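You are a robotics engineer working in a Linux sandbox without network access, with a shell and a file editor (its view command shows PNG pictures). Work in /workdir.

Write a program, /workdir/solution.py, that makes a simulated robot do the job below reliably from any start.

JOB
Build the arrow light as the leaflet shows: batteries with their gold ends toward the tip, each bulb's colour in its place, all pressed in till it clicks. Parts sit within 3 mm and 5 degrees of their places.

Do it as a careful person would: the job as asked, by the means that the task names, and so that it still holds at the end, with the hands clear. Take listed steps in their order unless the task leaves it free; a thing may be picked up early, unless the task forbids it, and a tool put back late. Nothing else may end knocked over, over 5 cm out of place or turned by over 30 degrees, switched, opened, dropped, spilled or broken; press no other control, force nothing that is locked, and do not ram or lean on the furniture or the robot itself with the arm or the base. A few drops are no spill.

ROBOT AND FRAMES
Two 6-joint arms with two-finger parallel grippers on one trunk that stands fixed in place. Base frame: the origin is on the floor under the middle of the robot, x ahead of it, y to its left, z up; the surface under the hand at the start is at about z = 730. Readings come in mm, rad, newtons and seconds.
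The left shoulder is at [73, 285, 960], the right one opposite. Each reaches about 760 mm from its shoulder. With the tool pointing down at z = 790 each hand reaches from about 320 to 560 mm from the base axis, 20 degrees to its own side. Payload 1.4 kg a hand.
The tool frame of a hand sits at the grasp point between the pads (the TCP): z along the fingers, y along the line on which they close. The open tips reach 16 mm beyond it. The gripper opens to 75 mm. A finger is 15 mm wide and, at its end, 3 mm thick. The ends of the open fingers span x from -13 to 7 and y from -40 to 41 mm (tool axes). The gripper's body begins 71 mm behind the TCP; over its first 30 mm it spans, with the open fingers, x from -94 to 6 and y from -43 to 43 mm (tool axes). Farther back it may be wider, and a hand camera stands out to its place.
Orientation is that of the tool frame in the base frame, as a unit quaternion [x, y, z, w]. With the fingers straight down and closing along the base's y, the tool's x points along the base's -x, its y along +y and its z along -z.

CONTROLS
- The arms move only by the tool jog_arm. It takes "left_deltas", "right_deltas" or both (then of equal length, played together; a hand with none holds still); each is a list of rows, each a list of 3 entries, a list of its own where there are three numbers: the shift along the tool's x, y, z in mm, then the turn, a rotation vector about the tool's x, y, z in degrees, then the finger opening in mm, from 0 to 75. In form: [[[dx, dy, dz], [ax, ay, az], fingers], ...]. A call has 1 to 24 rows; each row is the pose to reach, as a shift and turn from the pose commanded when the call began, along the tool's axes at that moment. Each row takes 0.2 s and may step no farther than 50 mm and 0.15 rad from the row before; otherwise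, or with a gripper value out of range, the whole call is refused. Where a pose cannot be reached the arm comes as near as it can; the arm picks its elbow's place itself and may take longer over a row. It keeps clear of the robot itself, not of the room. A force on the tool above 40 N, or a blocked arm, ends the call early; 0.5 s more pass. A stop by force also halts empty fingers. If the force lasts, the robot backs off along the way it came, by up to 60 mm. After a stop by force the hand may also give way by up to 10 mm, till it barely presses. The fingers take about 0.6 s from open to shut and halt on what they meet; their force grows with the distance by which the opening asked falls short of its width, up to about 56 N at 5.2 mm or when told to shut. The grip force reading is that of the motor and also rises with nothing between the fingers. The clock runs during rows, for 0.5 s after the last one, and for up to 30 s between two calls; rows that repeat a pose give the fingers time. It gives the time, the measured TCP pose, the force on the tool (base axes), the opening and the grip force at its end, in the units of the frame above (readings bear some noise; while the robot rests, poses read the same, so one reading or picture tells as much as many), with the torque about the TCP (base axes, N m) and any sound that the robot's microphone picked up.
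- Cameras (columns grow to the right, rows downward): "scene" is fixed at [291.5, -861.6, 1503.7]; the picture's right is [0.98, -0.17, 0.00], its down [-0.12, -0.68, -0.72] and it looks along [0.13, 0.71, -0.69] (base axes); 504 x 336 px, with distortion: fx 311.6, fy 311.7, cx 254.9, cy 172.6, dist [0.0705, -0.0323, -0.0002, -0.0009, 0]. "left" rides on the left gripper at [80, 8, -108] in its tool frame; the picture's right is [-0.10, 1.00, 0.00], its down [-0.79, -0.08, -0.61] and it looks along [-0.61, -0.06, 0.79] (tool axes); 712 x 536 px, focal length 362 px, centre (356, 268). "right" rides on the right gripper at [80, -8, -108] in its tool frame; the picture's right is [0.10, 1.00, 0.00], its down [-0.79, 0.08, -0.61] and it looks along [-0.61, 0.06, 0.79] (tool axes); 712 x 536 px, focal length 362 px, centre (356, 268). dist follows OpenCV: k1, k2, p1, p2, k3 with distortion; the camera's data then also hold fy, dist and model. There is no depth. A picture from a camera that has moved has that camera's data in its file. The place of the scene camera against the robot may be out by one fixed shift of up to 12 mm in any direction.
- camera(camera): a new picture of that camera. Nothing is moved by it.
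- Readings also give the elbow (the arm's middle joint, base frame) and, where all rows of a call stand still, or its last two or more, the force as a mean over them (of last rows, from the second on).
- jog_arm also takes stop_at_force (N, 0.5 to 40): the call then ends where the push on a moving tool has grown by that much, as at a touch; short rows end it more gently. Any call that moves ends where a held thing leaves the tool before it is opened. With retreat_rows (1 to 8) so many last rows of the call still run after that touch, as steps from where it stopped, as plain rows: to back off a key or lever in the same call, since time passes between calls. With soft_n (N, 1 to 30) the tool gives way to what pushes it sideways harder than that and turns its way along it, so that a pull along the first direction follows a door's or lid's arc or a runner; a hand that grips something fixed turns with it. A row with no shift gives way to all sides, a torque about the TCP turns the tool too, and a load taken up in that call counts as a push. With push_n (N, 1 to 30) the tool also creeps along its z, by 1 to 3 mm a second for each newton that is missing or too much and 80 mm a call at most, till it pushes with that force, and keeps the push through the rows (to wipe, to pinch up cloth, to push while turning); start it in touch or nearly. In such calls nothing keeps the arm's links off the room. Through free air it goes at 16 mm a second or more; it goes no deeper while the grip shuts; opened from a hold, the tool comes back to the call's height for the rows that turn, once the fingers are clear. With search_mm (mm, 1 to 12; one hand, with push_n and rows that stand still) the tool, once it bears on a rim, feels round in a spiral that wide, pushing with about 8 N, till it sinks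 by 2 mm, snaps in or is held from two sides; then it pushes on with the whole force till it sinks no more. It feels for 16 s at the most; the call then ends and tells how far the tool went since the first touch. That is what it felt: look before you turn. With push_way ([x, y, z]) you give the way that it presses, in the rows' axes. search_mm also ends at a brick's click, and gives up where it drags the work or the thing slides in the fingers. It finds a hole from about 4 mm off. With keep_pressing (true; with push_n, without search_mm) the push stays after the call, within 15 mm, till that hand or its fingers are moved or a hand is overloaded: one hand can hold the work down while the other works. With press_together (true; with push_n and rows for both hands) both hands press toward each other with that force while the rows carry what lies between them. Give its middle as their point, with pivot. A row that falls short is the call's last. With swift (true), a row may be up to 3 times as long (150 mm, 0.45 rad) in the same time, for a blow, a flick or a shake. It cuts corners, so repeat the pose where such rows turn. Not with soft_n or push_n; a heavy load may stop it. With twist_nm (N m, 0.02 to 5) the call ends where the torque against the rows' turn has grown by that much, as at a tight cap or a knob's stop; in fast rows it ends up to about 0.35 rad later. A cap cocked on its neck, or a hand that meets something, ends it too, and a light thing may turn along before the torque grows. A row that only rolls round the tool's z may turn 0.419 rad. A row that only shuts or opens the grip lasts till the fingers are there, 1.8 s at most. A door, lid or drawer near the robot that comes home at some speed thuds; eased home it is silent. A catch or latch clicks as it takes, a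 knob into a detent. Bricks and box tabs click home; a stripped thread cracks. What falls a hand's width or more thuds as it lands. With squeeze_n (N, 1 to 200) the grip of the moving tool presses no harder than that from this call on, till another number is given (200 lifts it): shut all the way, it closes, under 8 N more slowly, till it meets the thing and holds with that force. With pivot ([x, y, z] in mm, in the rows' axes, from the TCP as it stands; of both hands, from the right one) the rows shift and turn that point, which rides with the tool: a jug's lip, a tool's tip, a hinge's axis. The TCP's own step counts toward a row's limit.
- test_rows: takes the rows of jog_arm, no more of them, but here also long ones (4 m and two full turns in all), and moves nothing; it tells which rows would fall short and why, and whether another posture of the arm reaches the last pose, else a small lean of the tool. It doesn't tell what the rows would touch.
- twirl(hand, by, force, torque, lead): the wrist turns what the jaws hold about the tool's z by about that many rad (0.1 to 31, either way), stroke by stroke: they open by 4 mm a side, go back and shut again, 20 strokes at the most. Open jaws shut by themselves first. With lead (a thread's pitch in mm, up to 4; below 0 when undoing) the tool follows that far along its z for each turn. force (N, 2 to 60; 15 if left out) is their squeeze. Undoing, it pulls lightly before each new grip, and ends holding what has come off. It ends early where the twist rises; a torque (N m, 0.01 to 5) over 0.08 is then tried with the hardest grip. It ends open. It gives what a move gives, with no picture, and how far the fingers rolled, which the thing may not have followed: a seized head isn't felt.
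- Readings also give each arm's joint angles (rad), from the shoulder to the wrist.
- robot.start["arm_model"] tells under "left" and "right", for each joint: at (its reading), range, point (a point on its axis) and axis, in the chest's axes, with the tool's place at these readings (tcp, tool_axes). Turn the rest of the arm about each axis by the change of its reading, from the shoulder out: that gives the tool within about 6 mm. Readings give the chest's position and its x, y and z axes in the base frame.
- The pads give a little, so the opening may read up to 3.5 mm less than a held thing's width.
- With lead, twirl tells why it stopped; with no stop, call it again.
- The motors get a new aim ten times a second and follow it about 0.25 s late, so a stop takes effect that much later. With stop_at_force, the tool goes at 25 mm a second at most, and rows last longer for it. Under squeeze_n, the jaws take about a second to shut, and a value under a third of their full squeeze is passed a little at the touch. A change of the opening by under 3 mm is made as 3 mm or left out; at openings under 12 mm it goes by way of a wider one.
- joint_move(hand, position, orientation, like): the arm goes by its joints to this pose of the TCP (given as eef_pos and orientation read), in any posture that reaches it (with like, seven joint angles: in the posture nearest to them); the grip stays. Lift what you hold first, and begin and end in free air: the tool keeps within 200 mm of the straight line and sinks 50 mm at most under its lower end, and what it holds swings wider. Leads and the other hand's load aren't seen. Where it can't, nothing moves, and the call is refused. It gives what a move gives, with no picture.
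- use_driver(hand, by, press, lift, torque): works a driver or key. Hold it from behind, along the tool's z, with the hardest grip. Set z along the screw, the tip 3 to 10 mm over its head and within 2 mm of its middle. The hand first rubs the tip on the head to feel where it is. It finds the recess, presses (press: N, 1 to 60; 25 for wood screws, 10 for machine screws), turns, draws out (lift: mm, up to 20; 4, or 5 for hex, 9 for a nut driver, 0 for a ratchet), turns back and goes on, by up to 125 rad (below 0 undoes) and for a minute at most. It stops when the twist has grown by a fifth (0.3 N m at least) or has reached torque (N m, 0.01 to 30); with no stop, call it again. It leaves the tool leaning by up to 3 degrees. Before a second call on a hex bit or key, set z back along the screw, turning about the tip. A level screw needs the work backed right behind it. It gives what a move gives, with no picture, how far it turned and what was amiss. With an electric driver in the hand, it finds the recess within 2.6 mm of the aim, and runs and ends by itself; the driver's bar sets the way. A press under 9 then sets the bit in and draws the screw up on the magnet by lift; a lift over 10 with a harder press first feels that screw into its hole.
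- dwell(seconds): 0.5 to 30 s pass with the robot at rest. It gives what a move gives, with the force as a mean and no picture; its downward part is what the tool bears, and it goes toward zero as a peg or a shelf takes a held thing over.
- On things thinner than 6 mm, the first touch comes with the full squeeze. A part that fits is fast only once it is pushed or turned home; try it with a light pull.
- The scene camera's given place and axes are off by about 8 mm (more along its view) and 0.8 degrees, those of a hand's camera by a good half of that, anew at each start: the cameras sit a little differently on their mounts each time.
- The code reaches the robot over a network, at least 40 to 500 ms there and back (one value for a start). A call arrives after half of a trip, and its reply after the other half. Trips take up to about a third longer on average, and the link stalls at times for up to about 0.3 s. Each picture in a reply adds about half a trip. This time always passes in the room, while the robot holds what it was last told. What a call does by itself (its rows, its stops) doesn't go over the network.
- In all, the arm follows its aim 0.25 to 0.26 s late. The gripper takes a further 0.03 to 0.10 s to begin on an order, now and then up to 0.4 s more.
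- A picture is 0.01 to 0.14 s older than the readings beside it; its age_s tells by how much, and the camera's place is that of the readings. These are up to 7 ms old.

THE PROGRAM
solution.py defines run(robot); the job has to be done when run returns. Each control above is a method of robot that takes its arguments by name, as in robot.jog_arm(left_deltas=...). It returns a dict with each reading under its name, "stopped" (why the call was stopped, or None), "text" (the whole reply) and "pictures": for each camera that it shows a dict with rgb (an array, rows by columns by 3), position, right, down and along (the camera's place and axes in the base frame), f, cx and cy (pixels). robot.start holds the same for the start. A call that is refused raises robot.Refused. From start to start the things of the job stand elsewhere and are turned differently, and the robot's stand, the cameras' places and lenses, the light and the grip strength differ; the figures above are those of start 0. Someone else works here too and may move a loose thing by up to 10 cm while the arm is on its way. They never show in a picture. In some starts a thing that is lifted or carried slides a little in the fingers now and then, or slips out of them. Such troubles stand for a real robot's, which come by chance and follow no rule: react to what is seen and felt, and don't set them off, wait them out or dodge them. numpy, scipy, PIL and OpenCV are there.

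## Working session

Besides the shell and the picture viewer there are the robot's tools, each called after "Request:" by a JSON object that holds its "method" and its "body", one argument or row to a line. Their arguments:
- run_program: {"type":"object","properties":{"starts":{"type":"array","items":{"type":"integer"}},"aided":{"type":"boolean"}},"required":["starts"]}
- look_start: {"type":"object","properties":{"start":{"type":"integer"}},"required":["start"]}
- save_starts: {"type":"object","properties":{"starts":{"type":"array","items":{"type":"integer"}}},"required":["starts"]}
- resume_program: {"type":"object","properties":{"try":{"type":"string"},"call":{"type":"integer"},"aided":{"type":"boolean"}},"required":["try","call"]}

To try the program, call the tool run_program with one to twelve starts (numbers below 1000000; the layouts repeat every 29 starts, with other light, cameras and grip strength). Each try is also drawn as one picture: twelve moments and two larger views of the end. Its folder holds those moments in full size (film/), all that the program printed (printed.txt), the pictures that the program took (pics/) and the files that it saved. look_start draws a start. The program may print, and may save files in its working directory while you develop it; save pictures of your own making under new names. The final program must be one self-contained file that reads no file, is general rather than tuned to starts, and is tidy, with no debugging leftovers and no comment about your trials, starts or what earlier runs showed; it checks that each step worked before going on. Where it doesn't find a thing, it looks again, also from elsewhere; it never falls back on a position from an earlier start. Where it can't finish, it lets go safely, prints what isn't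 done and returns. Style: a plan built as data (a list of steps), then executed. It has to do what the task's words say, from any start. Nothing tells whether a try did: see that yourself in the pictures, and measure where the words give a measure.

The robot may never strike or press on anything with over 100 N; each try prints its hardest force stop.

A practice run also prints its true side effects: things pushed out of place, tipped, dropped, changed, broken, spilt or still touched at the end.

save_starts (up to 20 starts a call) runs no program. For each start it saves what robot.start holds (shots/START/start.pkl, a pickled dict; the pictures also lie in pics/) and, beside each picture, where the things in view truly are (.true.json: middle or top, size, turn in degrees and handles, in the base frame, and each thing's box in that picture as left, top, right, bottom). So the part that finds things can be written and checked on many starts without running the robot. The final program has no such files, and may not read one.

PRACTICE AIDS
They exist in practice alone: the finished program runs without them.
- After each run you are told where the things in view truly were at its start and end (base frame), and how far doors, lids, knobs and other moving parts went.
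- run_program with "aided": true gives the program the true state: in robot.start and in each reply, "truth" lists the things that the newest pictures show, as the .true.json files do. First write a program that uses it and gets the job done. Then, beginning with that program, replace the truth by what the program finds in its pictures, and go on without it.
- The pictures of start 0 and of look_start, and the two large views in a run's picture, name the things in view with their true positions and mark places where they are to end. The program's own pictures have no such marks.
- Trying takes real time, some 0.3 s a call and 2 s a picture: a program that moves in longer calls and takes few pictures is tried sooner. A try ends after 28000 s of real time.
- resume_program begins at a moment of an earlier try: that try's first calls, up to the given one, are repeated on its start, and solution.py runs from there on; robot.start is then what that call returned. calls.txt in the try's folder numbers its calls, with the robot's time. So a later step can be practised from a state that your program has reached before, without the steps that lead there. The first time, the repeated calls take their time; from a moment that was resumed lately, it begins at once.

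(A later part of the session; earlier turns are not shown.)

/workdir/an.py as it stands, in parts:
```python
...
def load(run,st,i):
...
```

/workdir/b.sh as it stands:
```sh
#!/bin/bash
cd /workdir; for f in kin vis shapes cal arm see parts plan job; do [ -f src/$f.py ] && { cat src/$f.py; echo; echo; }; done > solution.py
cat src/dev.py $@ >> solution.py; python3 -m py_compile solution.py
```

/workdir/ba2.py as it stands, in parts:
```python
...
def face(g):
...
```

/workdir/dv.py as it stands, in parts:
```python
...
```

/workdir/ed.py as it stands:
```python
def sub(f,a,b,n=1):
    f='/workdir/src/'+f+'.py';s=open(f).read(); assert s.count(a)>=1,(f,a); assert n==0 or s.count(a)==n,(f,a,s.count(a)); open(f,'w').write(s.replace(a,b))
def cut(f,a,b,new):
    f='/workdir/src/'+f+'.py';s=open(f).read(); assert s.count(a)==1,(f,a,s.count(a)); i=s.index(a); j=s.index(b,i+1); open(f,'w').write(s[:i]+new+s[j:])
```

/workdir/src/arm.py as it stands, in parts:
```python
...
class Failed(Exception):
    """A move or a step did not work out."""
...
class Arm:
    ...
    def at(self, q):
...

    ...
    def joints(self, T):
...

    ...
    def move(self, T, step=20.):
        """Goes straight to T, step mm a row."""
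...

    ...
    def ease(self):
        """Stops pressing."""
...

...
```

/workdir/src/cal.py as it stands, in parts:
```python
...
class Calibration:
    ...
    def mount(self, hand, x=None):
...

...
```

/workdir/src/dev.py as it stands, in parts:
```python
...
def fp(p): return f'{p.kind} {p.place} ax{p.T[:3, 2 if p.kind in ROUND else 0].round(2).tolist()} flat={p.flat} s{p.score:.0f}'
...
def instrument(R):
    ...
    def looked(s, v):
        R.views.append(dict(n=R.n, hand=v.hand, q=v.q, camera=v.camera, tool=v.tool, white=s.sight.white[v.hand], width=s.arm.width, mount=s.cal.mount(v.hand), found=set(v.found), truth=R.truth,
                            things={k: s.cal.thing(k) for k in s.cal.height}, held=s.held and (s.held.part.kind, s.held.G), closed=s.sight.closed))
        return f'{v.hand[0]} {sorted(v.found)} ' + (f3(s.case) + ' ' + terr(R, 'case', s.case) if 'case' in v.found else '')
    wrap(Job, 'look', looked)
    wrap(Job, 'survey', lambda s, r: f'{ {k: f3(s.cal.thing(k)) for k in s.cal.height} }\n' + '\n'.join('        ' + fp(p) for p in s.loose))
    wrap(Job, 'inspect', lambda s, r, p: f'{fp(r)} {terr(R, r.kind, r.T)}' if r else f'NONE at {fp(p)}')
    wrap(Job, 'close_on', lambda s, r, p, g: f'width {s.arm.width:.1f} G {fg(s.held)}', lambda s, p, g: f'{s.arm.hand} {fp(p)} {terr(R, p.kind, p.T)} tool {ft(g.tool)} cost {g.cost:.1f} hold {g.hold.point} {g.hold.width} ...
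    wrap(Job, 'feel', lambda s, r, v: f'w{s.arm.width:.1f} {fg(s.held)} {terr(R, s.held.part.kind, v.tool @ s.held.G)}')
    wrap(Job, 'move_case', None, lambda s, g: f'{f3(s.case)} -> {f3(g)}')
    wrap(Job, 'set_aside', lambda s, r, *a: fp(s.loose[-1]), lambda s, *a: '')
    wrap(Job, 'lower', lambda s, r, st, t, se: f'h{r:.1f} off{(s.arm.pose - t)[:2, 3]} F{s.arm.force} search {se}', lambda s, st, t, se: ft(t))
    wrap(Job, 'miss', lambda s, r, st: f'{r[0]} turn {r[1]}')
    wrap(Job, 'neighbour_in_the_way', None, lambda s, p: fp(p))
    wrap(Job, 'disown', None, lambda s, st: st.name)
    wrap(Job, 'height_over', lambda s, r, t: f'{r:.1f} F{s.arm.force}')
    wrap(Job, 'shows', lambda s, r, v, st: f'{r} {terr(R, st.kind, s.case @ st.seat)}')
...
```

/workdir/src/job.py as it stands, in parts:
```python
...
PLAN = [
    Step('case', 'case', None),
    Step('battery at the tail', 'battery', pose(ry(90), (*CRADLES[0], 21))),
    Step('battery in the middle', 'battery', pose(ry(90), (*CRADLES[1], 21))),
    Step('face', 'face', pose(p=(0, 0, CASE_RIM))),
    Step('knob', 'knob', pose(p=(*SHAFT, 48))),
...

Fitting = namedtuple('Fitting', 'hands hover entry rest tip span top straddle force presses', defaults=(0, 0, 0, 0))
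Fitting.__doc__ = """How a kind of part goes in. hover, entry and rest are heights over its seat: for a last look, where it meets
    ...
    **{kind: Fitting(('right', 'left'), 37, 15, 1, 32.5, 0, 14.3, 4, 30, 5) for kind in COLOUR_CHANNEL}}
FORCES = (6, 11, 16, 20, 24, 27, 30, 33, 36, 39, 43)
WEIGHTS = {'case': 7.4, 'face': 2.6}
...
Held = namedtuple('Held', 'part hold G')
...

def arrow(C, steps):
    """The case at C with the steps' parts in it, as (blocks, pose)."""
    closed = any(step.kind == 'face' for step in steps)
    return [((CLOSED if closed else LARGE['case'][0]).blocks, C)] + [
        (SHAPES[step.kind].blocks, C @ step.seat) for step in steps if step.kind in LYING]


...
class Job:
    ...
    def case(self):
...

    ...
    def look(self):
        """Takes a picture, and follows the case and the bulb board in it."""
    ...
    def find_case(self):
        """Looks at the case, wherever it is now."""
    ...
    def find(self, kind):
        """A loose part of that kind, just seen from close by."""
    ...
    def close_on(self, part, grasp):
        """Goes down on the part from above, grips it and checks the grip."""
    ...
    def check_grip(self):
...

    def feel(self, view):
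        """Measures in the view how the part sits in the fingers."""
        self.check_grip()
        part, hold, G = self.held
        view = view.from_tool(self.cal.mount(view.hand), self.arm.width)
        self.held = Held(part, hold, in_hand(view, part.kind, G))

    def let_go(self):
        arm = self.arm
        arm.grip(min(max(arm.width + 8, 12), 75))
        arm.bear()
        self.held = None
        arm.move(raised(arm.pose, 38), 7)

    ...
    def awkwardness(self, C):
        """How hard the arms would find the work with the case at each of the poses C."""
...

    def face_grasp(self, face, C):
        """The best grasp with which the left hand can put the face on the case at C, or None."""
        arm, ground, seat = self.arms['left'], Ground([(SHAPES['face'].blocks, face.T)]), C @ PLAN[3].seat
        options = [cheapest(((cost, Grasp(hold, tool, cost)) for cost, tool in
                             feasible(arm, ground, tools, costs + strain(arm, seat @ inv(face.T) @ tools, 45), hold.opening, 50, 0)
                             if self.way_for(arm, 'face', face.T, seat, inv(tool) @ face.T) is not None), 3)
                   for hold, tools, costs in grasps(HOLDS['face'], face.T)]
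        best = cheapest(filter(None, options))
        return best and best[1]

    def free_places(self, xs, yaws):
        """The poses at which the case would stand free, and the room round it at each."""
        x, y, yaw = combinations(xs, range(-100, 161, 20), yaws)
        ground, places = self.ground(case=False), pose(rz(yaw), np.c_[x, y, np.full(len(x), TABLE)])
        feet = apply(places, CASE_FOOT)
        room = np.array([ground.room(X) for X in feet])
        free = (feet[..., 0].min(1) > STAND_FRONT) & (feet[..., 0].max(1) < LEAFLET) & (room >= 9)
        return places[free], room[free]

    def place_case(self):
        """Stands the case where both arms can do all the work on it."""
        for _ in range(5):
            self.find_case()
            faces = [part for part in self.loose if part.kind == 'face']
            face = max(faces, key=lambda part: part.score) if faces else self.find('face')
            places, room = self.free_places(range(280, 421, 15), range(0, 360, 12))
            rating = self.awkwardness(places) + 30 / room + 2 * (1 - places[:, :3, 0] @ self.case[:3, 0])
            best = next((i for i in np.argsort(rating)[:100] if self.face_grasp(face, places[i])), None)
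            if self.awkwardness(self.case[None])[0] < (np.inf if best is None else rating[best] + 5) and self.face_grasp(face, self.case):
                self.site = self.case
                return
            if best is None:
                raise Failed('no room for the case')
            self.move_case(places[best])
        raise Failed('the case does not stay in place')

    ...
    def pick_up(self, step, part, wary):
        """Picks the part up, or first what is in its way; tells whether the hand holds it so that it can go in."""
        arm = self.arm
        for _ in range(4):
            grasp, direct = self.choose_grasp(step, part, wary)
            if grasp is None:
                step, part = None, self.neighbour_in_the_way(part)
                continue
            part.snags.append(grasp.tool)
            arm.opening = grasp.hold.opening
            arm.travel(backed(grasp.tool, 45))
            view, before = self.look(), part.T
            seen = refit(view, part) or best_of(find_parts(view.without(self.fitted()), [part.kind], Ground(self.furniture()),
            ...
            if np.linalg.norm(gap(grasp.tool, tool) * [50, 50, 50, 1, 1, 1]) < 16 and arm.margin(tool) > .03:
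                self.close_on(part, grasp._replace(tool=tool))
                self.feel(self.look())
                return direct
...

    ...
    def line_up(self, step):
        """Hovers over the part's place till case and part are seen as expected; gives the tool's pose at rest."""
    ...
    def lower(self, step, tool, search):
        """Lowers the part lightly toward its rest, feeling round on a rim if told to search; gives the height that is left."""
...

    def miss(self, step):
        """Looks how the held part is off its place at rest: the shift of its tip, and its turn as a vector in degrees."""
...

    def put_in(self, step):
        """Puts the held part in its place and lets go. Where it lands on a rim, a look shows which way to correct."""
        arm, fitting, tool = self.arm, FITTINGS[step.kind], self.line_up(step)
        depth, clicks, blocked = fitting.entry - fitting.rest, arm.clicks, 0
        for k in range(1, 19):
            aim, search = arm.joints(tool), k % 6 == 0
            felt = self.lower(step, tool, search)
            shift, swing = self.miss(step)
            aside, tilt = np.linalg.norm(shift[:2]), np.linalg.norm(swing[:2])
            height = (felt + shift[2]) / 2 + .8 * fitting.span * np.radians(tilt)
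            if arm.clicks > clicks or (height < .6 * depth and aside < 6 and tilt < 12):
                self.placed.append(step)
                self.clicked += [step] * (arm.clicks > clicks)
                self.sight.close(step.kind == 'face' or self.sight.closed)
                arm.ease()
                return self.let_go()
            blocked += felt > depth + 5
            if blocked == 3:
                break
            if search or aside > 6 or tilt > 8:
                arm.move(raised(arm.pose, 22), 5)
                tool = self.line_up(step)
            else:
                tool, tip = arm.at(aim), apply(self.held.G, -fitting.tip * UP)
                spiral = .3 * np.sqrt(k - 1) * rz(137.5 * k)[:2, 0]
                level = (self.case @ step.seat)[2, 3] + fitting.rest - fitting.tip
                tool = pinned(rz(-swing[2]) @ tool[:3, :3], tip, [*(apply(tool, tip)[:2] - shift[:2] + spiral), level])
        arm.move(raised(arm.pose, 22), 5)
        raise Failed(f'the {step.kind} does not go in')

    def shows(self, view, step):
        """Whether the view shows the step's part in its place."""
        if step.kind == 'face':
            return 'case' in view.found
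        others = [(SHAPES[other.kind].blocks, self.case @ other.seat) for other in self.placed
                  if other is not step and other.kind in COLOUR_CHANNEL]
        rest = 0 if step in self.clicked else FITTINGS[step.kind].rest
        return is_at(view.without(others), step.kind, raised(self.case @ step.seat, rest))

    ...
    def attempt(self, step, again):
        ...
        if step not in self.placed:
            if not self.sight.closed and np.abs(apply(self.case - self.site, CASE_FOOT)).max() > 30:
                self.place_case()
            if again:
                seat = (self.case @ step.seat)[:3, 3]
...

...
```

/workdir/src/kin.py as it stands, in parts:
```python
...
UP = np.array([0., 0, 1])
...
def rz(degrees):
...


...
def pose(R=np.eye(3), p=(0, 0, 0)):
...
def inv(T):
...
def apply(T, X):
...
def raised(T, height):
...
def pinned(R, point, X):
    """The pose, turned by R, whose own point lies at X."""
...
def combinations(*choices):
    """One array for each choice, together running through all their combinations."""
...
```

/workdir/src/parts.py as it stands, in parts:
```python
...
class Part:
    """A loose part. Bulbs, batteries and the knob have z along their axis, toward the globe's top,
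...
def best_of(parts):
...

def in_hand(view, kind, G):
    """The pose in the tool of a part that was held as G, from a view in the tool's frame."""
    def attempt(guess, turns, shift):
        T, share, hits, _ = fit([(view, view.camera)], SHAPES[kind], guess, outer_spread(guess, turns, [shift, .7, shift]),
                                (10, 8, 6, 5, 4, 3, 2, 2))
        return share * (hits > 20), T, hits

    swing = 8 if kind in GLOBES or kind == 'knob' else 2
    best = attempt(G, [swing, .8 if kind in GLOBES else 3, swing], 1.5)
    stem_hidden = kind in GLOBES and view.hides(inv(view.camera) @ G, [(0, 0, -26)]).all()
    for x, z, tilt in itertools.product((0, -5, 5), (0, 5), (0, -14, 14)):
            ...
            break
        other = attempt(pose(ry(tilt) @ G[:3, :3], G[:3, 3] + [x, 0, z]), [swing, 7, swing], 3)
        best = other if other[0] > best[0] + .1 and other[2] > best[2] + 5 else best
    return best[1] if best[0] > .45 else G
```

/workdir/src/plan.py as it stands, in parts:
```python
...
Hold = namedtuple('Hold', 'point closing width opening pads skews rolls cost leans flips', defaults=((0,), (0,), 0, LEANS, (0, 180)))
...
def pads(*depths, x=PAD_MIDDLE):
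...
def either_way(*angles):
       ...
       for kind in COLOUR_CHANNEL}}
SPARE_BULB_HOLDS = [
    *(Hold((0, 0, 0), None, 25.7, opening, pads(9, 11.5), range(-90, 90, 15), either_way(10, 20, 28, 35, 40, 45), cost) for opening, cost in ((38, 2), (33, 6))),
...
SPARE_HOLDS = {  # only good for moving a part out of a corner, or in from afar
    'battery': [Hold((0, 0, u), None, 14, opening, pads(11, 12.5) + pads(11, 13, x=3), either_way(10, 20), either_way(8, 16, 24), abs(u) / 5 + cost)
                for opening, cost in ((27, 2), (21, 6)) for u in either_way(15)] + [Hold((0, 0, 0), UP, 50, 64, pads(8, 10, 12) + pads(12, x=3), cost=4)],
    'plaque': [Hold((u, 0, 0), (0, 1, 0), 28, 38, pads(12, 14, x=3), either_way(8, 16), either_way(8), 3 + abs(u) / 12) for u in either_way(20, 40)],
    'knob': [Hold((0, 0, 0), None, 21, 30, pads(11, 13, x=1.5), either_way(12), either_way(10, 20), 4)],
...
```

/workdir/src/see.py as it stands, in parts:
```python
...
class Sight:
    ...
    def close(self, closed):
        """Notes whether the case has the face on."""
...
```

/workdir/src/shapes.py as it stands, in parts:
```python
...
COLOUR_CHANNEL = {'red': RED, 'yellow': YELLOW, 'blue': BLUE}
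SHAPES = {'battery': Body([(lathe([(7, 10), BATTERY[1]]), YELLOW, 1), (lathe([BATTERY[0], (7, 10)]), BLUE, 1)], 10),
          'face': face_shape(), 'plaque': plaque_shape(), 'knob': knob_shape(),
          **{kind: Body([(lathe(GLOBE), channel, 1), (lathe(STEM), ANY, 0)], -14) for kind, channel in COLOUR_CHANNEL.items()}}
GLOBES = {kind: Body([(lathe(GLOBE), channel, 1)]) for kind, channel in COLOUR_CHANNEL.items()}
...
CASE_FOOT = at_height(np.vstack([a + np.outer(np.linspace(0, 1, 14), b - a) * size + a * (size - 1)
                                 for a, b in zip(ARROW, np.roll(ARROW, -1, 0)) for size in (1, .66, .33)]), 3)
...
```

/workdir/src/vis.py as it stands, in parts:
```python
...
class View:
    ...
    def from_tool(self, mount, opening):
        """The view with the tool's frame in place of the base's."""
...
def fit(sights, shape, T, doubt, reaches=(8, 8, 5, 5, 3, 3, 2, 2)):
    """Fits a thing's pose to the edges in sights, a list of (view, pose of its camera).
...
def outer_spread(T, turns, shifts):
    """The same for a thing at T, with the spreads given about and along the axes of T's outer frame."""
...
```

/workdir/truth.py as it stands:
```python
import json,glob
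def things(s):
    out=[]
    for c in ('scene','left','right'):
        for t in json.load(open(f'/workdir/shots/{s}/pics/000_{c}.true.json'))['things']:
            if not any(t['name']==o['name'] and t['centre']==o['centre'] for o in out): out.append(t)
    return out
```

```bash
cd /workdir; cp -r src src_old10; cat > e45.py <<'E'
exec(open('ed.py').read())
cut('job',"Fitting = namedtuple(","FORCES = ",'''Fitting = namedtuple('Fitting', 'hands hover entry rest tip span doubt top straddle force presses', defaults=(0, 0, (1, 1), 0, 0, 0, 0))
Fitting.__doc__ = """How a kind of part goes in. hover, entry and rest are heights over its seat: for a last look, where it meets
its place, and where it lies till pressed. It meets its place tip below its middle and up to span beside it;
doubt tells how far the pictures may be out there, along the case and across it.
The fingers press on it top above its middle, straddle apart, at first with no more than force, and at most presses times."""
FITTINGS = {
    'battery': Fitting(('right', 'left'), 50, 14, 6, span=25, doubt=(1.8, .5), top=5.7, straddle=8, force=20, presses=2),
    'face': Fitting(('left',), 40, 8, 0, span=100),
    'knob': Fitting(('left', 'right'), 38, 10.5, 1, tip=10, top=10, straddle=4, force=30, presses=5),
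    'plaque': Fitting(('right', 'left'), 35, 8, 1, tip=7, span=35, doubt=(1.8, .6), top=7, straddle=12, force=30, presses=4),
    **{kind: Fitting(('right', 'left'), 37, 15, 1, tip=32.5, top=14.3, straddle=4, force=30, presses=5) for kind in COLOUR_CHANNEL}}
PROBES = combinations(np.linspace(-4, 4, 33), np.linspace(-4, 4, 33)).T
''')
sub('job','''def arrow(C, steps):''','''def likeliest(doubt, misses):
    """The shift in the case's axes at which a part is most likely to go in, when it did not at the misses."""
    play = np.clip(1 / np.array(doubt), .8, 1.6)
    odds = np.exp(-.5 * ((PROBES / doubt) ** 2).sum(1))
    for miss in misses:
        odds *= 1 - .7 * np.exp(-.5 * (((PROBES - miss) / play) ** 2).sum(1))
    return PROBES[odds.argmax()]


def arrow(C, steps):''')
cut('job','    def feel(self, view):','    def let_go','''    def feel(self, view, first=False):
        """Measures in the view how the part sits in the fingers; first tells that they have only just taken it."""
        self.check_grip()
        part, hold, G = self.held
        view = view.from_tool(self.cal.mount(view.hand), self.arm.width)
        self.held = Held(part, hold, in_hand(view, part.kind, G, first))

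''')
sub('job','''                self.close_on(part, grasp._replace(tool=tool))
                self.feel(self.look())''','''                self.close_on(part, grasp._replace(tool=tool))
                self.feel(self.look(), first=True)''')
cut('job','    def put_in(self, step):','    def shows(','''    def put_in(self, step):
        """Puts the held part in its place and lets go. Where it lands on a rim, a look shows which way to correct."""
        arm, fitting, tool = self.arm, FITTINGS[step.kind], self.line_up(step)
        depth, clicks, blocked = fitting.entry - fitting.rest, arm.clicks, 0
        heights, misses, stray = [], [], np.zeros(3)
        for k in range(1, 19):
            aim, search = arm.joints(tool), k % 9 == 0
            felt = self.lower(step, tool, search)
            shift, swing = self.miss(step)
            aside, tilt = np.linalg.norm(shift[:2]), np.linalg.norm(swing[:2])
            height = (felt + shift[2]) / 2 + .8 * fitting.span * np.radians(tilt)
            rim = np.clip(np.median(heights), depth, depth + 4) if heights and fitting.presses else depth
            if arm.clicks > clicks or (height < rim - .4 * depth and aside < 6 and tilt < 12):
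                self.placed.append(step)
                self.clicked += [step] * (arm.clicks > clicks)
                self.sight.close(step.kind == 'face' or self.sight.closed)
                arm.ease()
                return self.let_go()
            heights.append(height)
            blocked += felt > depth + 5
            if blocked == 3:
                break
            if search or aside > 6 or tilt > 8:
                arm.move(raised(arm.pose, 22), 5)
                tool = self.line_up(step)
            else:
                tool, gain = arm.at(aim), .5 if misses else 1
                tip, goal = self.tip_and_goal(step)
                stray += gain * (shift - (apply(tool, tip) - goal) - stray) * [1, 1, 0]
                tool = pose(rz(-gain * swing[2]) @ tool[:3, :3], tool[:3, 3])
                misses.append(shift[:2] @ self.case[:2, :2])
            tip, goal = self.tip_and_goal(step)
            tool = pinned(tool[:3, :3], tip, goal + self.case[:3, :2] @ likeliest(fitting.doubt, misses) - stray)
        arm.move(raised(arm.pose, 22), 5)
        raise Failed(f'the {step.kind} does not go in')

''')
sub('job','''    def miss(self, step):''','''    def tip_and_goal(self, step):
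        """Where in the tool the held part's tip is, and where in the room it is to rest."""
        fitting = FITTINGS[step.kind]
        return apply(self.held.G, -fitting.tip * UP), apply(self.case @ step.seat, -fitting.tip * UP) + fitting.rest * UP

    def miss(self, step):''')
sub('parts','''def in_hand(view, kind, G):
    """The pose in the tool of a part that was held as G, from a view in the tool's frame."""
    def attempt(guess, turns, shift):
        T, share, hits, _ = fit([(view, view.camera)], SHAPES[kind], guess, outer_spread(guess, turns, [shift, .7, shift]),
                                (10, 8, 6, 5, 4, 3, 2, 2))
        return share * (hits > 20), T, hits

    swing = 8 if kind in GLOBES or kind == 'knob' else 2
    best = attempt(G, [swing, .8 if kind in GLOBES else 3, swing], 1.5)
''','''def in_hand(view, kind, G, first):
    """The pose in the tool of a part that was held as G, from a view in the tool's frame.

    A long part shows its lengthwise place badly, and too near the camera; only the first view is asked for that."""
    def attempt(guess, turns, shifts):
        T, share, hits, _ = fit([(view, view.camera)], SHAPES[kind], guess, outer_spread(guess, turns, shifts), (10, 8, 6, 5, 4, 3, 2, 2))
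        return share * (hits > 20), T, hits

    swing, long = 8 if kind in GLOBES or kind == 'knob' else 2, kind in ('battery', 'plaque')
    best = attempt(G, [swing, .8 if kind in GLOBES else 3, swing], [.15 if long and not first else 1.5, .7, 1.5])
''')
sub('parts',"[swing, 7, swing], 3)","[swing, 7, swing], [3, .7, 3])")
sub('parts',"    return best[1] if best[0] > .45 else G","    return pose(p=(.8 * (long and first), 0, 0)) @ best[1] if best[0] > .45 else G")
sub('dev',"lambda s, r, v: f'w{","lambda s, r, v, **k: f'w{")
# spare battery holds
sub('plan','''    'battery': [Hold((0, 0, u), None, 14, opening, pads(11, 12.5) + pads(11, 13, x=3), either_way(10, 20), either_way(8, 16, 24), abs(u) / 5 + cost)
                for opening, cost in ((27, 2), (21, 6)) for u in either_way(15)] + [Hold((0, 0, 0), UP, 50, 64, pads(8, 10, 12) + pads(12, x=3), cost=4)],
''','''    'battery': SPARE_BATTERY_HOLDS,
''')
sub('plan','''SPARE_BULB_HOLDS = [''','''SPARE_BATTERY_HOLDS = [
    *(Hold((0, 0, u), None, 14, opening, pads(11, 12.5) + pads(11, 13, x=3), either_way(10, 20), either_way(8, 16, 24), abs(u) / 5 + cost)
      for opening, cost in ((27, 2), (21, 6)) for u in either_way(15)),
    *(Hold((0, 0, u), None, 14, 19, pads(13.5) + pads(13.5, x=3), either_way(12), either_way(12), 8 + abs(u) / 5) for u in either_way(4, 8, 12, 16, 20)),
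    Hold((0, 0, 0), UP, 50, 64, pads(8, 10, 12) + pads(12, x=3), cost=4)]
SPARE_BULB_HOLDS = [''')
# face margin
sub('job','''    def free_places(''','''    def takes_face(self, face, C, doubt):
        """Whether the face can be put on the case at C, even if both are out by doubt mm and half as many degrees."""
        offs = [pose(rz(x * y * doubt / 2), (x * doubt, y * doubt, 0)) for x, y in itertools.product((-1, 1), repeat=2)]
        return all(self.face_grasp(Part('face', face.T @ off), C @ inv(off)) for off in offs)

    def free_places(''')
sub('job','''            best = next((i for i in np.argsort(rating)[:100] if self.face_grasp(face, places[i])), None)
            if self.awkwardness(self.case[None])[0] < (np.inf if best is None else rating[best] + 5) and self.face_grasp(face, self.case):
''','''            best = next((i for doubt in (5, 0) for i in np.argsort(rating)[:100] if self.takes_face(face, places[i], doubt)), None)
            handy = best is None or self.awkwardness(self.case[None])[0] < rating[best] + 5
            if handy and self.takes_face(face, self.case, 0 if moves else 2):
''')
sub('job','''        for _ in range(5):
            self.find_case()''','''        for moves in range(5):
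            self.find_case()''')
sub('job','''            if not self.sight.closed and np.abs(apply(self.case - self.site, CASE_FOOT)).max() > 30:
                self.place_case()
''','''            astray = np.abs(apply(self.case - self.site, CASE_FOOT)).max() > 30
            if not self.sight.closed and (astray or (again and step.kind == 'face')):
                self.place_case()
''')
E
python3 e45.py; ./b.sh; sed -n 1,139p src/kin.py
```

```text
"""Builds the arrow light: case, batteries, face, knob, plaque and bulbs, in the leaflet's order.

Lengths are in mm. A pose is a 4x4 matrix in the base frame; many functions also take stacks of poses.
"""
import copy
import itertools
from collections import namedtuple

import cv2
import numpy as np
from scipy.spatial import ConvexHull
from scipy.spatial.transform import Rotation as Rot

# ---------------------------------------------------------------- poses and kinematics

UP = np.array([0., 0, 1])
SIDE = {'left': 1, 'right': -1}
LIM = np.array([[-2.583, 3.019], [-1.536, 2.059], [0.035, 3.054], [-1.536, 1.536], [0.035, 3.107], [-2.059, 2.059]])


def unit(v):
    v = np.asarray(v, float)
    return v / np.maximum(np.linalg.norm(v, axis=-1, keepdims=True), 1e-9)


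def rotm(v):
    return cv2.Rodrigues(np.asarray(v, float).reshape(3, 1))[0]


def about(axis, degrees):
    angle, i, j = np.radians(degrees), (axis + 1) % 3, (axis + 2) % 3
    R = np.zeros(np.shape(angle) + (3, 3))
    R[..., axis, axis], R[..., i, i], R[..., j, j] = 1, np.cos(angle), np.cos(angle)
    R[..., j, i], R[..., i, j] = np.sin(angle), -np.sin(angle)
    return R


def rx(degrees):
    return about(0, degrees)


def ry(degrees):
    return about(1, degrees)


def rz(degrees):
    return about(2, degrees)


def down(yaw=0, lean=0, roll=0):
    """The fingers point down and lean toward yaw; the camera is on the side away from yaw."""
    return rz(yaw) @ ry(180 - lean) @ rx(roll)


def onto(a, b):
    """The least turn that takes the direction a to b."""
    axis = np.cross(a, b)
    return rotm(unit(axis) * np.arctan2(np.linalg.norm(axis), np.dot(a, b)))


def heading(v):
    return np.degrees(np.arctan2(v[1], v[0]))


def pose(R=np.eye(3), p=(0, 0, 0)):
    T = np.zeros((np.shape(R)[:-2] or np.shape(p)[:-1]) + (4, 4))
    T[..., :3, :3], T[..., :3, 3], T[..., 3, 3] = R, p, 1
    return T


def turn(R, v):
    return (R @ np.asarray(v, float)[..., None])[..., 0]


def inv(T):
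    R = np.swapaxes(T[..., :3, :3], -1, -2)
    return pose(R, -turn(R, T[..., :3, 3]))


def apply(T, X):
    X = np.asarray(X, float) @ np.swapaxes(T[..., :3, :3], -1, -2)
    return X + (T[:3, 3] if T.ndim == 2 else T[..., None, :3, 3])


def raised(T, height):
    return pose(T[..., :3, :3], T[..., :3, 3] + height * UP)


def pinned(R, point, X):
    """The pose, turned by R, whose own point lies at X."""
    return pose(R, X - turn(R, point))


def nudge(T, x):
    """T after a small turn x[:3] and shift x[3:] in its own frame."""
    return T @ pose(rotm(x[:3]), x[3:])


def gap(T, U):
    """The small turn and shift in T's frame that lead from T to U."""
    D = inv(T) @ U
    return np.r_[Rot.from_matrix(D[:3, :3]).as_rotvec(), D[:3, 3]]


def combinations(*choices):
    """One array for each choice, together running through all their combinations."""
    return np.array(list(itertools.product(*choices)), float).T


def fk(hand, q, jacobian=False, stretch=(0, 0)):
    """The tool's pose at the joint angles q, with the upper arm and the forearm longer by stretch."""
    s = SIDE[hand]
    points = np.array([[x, 300. * s, z] for x, z in [(60, 919), (80, 960), (80, 1224), (20, 1469), (20, 1543), (20, 1543)]])
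    points[2:] += stretch[0] * UP
    points[3:] += stretch[1] * unit([-60, 0, 245])
    axes = np.array([[0, 0, -s], [0, 1, 0], [0, 1, 0], [0, 1, 0], [-s, 0, 0], [0, 1, 0.]])
    R, p, tool = np.eye(3), np.zeros(3), pose(rx(90 * s), points[5] + [44, -166.3 * s, 0])
    for point, axis, angle in zip(points, axes, q):
        point_now, axis_now = R @ point + p, R @ axis
        R = R @ rotm(axis * angle)
        p = point_now - R @ point
        point[:], axis[:] = point_now, axis_now
    T = pose(R, p) @ tool
    return (T, np.vstack([np.cross(axes, T[:3, 3] - points).T, axes.T])) if jacobian else T


def ik(hand, T, stretch=(0, 0)):
    """The joint angles, elbow up, that put the tool at T."""
    s, upper, fore = SIDE[hand], 264 + stretch[0], np.hypot(60, 245) + stretch[1]
    wrist = T[..., :3, 3] - T[..., :3, :3] @ [44, 0, 166.3] - [60, 300 * s, 960]
    swing = np.arctan2(wrist[..., 1], wrist[..., 0])
    R = rz(-np.degrees(swing)) @ T[..., :3, :3]
    pitch, bend = np.arctan2(R[..., 0, 2], R[..., 2, 2]) % (2 * np.pi), np.arccos(np.clip(-s * R[..., 1, 2], -1, 1))
    out, high = np.hypot(wrist[..., 0], wrist[..., 1]) - 20 - 74 * np.sin(pitch), wrist[..., 2] - 74 * np.cos(pitch)
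    fold = np.arccos(np.clip((out ** 2 + high ** 2 - upper ** 2 - fore ** 2) / (2 * upper * fore), -1, 1))
    shoulder = np.arctan2(out, high) - np.arctan2(fore * np.sin(fold), upper + fore * np.cos(fold))
    elbow = fold + np.arctan2(60, 245)
    x = turn(rx(s * np.degrees(bend)) @ ry(-np.degrees(pitch)), R[..., 0])
    return np.stack([-s * swing, shoulder, elbow, pitch - shoulder - elbow, bend, np.arctan2(-x[..., 2], x[..., 0])], -1)
```

```bash
cd /workdir; cat > e46.py <<'E'
exec(open('ed.py').read())
sub('job','''            astray = np.abs(apply(self.case - self.site, CASE_FOOT)).max() > 30
            if not self.sight.closed and (astray or (again and step.kind == 'face')):
''','''            if self.badly_placed(step):
''')
sub('job','''            faces = [part for part in self.loose if part.kind == 'face']
            face = max(faces, key=lambda part: part.score) if faces else self.find('face')
''','''            face = self.loose_face() or self.find('face')
''')
sub('job','''    def face_grasp(self''','''    def loose_face(self):
        return best_of(part for part in self.loose if part.kind == 'face')

    def face_grasp(self''')
sub('job','''    def place_case(self):''','''    def badly_placed(self, step):
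        """Whether the open case has been moved, or stands where the face, if it is due, cannot be brought to it."""
        if step.kind == 'face' and self.loose_face() and not self.face_grasp(self.loose_face(), self.case):
            return True
        return not self.sight.closed and np.abs(apply(self.case - self.site, CASE_FOOT)).max() > 30

    def place_case(self):''')
E
python3 e46.py; ./b.sh; python3 - <<'E'
import re,glob,collections
S=collections.defaultdict(list)
for f in sorted(glob.glob('/workdir/runs/03[0-9]_start*/trace.txt')):
    for l in open(f):
        if '========' in l: step=l.split('======== ')[1].split(' cpu')[0];kind=step.split()[1] if 'bulb' not in step else 'bulb'
        if ' lower h' in l and 'search True' in l: S[kind].append(float(re.search(r'lower h(-?[\d.]+)',l).group(1)))
for k,v in S.items(): print(k,v)
E
timeout 550 python3 t11.py
```

```text
bulb [1.3, 13.5, 8.6, 23.4, 23.6, 18.2, 23.1, 22.3, 23.1, 23.6, 0.1, 14.9, 15.1, 16.2, -0.3, 1.4, 2.9, 7.9, 13.9, 4.1]
face [2.8, 10.6, 2.3, 8.9, 10.0, 9.7, 11.9, 1.1, 1.3, 9.7, 10.9, 2.6]
plaque [8.9, 4.1, 8.5, 8.0, 8.5, 1.0, 1.4, 9.4, 8.6, 11.1, 2.2, 2.4, 12.1]
battery [2.8, 3.2, 2.4, 2.3, 9.7, 1.9, 12.2, 5.9, 8.6, 4.2, -1.3]
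knob [3.4]
0 n14 t1 (418,-65,-168) r (385,-100,180) awk 2 t5
1 n14 t1 (501,-14,-90) l (370,0,-48) awk 1 t6
2 n14 t1 (477,39,-86) l (370,0,-48) awk 1 t5
3 n14 t1 (509,31,-22) l (370,0,-36) awk 1 t5
4 n14 t1 (476,-109,0) r (370,-20,-36) awk 1 t4
5 n14 t1 (445,3,171) r (385,-20,108) awk 1 t6
6 n14 t1 (462,-81,-10) r (370,-0,-36) awk 1 t4
7 n14 t1 (500,180,-90) l (325,40,72) awk 8 t3
8 n14 t1 (413,-64,161) r (415,-60,120) awk 0 t4
9 n14 t1 (474,-51,-1) r (370,0,-36) awk 1 t4
10 n14 t1 (556,-63,-91) r (370,-0,-48) awk 1 t6
11 n14 t1 (501,-8,179) l (385,-40,96) awk 1 t6
12 n14 t1 (500,81,-90) l (370,40,-36) awk 3 t4
13 n13 t1 (433,-44,15) r (370,0,-36) awk 1 t4
14 n14 t1 (547,41,-88) l (370,20,-36) awk 1 t4
15 n14 t1 (492,-15,1) r (370,0,-36) awk 1 t4
16 n14 t1 (450,-10,-4) r (370,0,-36) awk 1 t4
17 n14 t1 (415,78,-5) l (370,0,-36) awk 1 t4
18 n14 t1 (458,29,173) r (370,0,-48) awk 1 t4
19 n13 t1 (458,-17,-176) r (415,-40,132) awk 1 t3
20 n14 t1 (451,9,-178) l (340,-40,60) awk 2 t5
21 n14 t1 (482,10,-173) l (415,-60,132) awk 1 t8
22 n14 t1 (462,-9,168) l (355,-60,48) awk 1 t4
23 n14 t1 (462,93,-159) r (370,20,-36) awk 1 t5
24 n14 t1 (463,-56,162) r (415,-80,120) awk 0 t4
25 n14 t1 (452,-113,-8) r (355,-100,48) awk 1 t3
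26 n14 t1 (511,41,-89) l (370,20,-36) awk 1 t5
27 n13 t1 (414,63,8) l (370,0,-36) awk 1 t5
28 n14 t1 (500,30,-90) l (370,0,-36) awk 1 t4
```

```bash
cd /workdir; python3 - <<'E'
exec(open('ed.py').read())
sub('job','k % 9 == 0','k % 6 == 0')
E
./b.sh; cat > t61.py <<'E'
exec(open('an.py').read())
j=load(36,56,3);f=j.loose_face();print(fp(f),j.badly_placed(PLAN[3]),[j.takes_face(f,j.case,d) for d in (0,2,5)])
for d,m in (((1.8,.5),[]),((1,1),[]),((1.8,.6),[])):
    for k in range(12): m.append(likeliest(d,m))
    print(np.round(m,2).tolist())
E
python3 t61.py; echo "last=99
resume='/workdir/runs/036_start56/c3.pkl'
last=3" > cfg.py
```

```text
face [514.98 354.67 750.94] ax[-0.03, -1.0, 0.0] flat=False s419 False [True, False, False]
[[0.0, 0.0], [-1.25, 0.0], [1.5, 0.0], [-2.25, 0.0], [0.75, 0.0], [2.5, 0.0], [-0.75, 0.0], [-3.25, 0.0], [3.25, 0.0], [0.5, 0.0], [-1.75, 0.0], [2.0, 0.0]]
[[0.0, 0.0], [-0.75, -0.25], [1.0, 0.25], [-0.25, 1.25], [0.25, -1.25], [-1.5, 0.5], [1.25, -0.75], [1.0, 1.25], [-1.0, -1.25], [-1.0, 1.5], [2.0, 0.25], [0.25, -2.0]]
[[0.0, 0.0], [-1.25, 0.0], [1.5, 0.0], [-2.25, 0.0], [0.75, 0.0], [2.5, 0.0], [-0.75, 0.0], [-3.25, 0.0], [3.25, 0.0], [0.5, 0.0], [-1.75, 0.0], [2.0, 0.0]]
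```

Request:
{"method": "resume_program", "body": {
  "try": "036_start56",
  "call": 139,
  "aided": true
}}

```text
start 56: the program ran to its end; ended at 437 s after 79 calls; force stops 0; side effects: none; picture: runs/037_start56/film.png
truly, at the start (base frame, mm): arrow light case middle [414.0, 63.0, 754.0], turned 8.0 degrees; teal arrow face middle [516.0, 354.0, 760.0], turned -92.0 degrees; white party plaque middle [540.0, -380.0, 746.0], turned -90.0 degrees; black switch knob middle [431.0, 484.0, 749.0], turned -92.0 degrees; blue and gold battery middle [381.0, -286.0, 737.0], turned 89.0 degrees; blue and gold battery middle [617.0, -286.0, 746.0], turned -27.0 degrees; red push-in bulb middle [497.0, -470.0, 741.0], turned -56.0 degrees; yellow push-in bulb middle [559.0, -238.0, 750.0], turned -72.0 degrees; blue push-in bulb middle [482.0, -378.0, 762.0], turned -90.0 degrees; red push-in bulb middle [605.0, -182.0, 750.0], turned -109.0 degrees; yellow push-in bulb middle [430.0, -295.0, 762.0], turned -90.0 degrees; blue push-in bulb middle [421.0, -456.0, 741.0], turned -139.0 degrees; red push-in bulb middle [499.0, -162.0, 750.0], turned -109.0 degrees; yellow push-in bulb middle [598.0, -412.0, 750.0], turned 120.0 degrees; blue push-in bulb middle [591.0, -327.0, 750.0], turned 47.0 degrees; arrow face board middle [516.0, 357.0, 740.0], turned -92.0 degrees
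truly, at the end (base frame, mm): arrow light case middle [358.0, -39.0, 754.0], turned 48.0 degrees; teal arrow face middle [359.0, -39.0, 773.0], turned 48.0 degrees; white party plaque middle [540.0, -380.0, 746.0], turned -90.0 degrees; black switch knob middle [431.0, 484.0, 749.0], turned -92.0 degrees; red push-in bulb middle [497.0, -470.0, 741.0], turned -56.0 degrees; yellow push-in bulb middle [559.0, -238.0, 750.0], turned -72.0 degrees; blue push-in bulb middle [482.0, -378.0, 762.0], turned -90.0 degrees; red push-in bulb middle [605.0, -182.0, 750.0], turned -109.0 degrees; yellow push-in bulb middle [430.0, -295.0, 762.0], turned -90.0 degrees; blue push-in bulb middle [421.0, -456.0, 741.0], turned -139.0 degrees; red push-in bulb middle [499.0, -162.0, 750.0], turned -109.0 degrees; yellow push-in bulb middle [598.0, -412.0, 750.0], turned 121.0 degrees; blue push-in bulb middle [591.0, -327.0, 750.0], turned 47.0 degrees; yellow birthday t-shirt middle [300.0, 619.0, 758.0], its own corners (two of the hem, then the upper outer ends) [[237.0, 637.0, 732.0], [266.0, 550.0, 732.0], [296.0, 523.0, 731.0], [256.0, 701.0, 731.0]], the middle of its top edge [400.0, 598.0, 732.0], 20% lying open; arrow face board middle [516.0, 357.0, 740.0], turned -92.0 degrees; bulb board middle [510.0, -295.0, 741.0], turned -90.0 degrees
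face: no way to take the face
clicked 2 clock 436.5 cpu 13
```

```bash
cd /workdir; echo "last=99" > cfg.py
```

```text
(no output)
```

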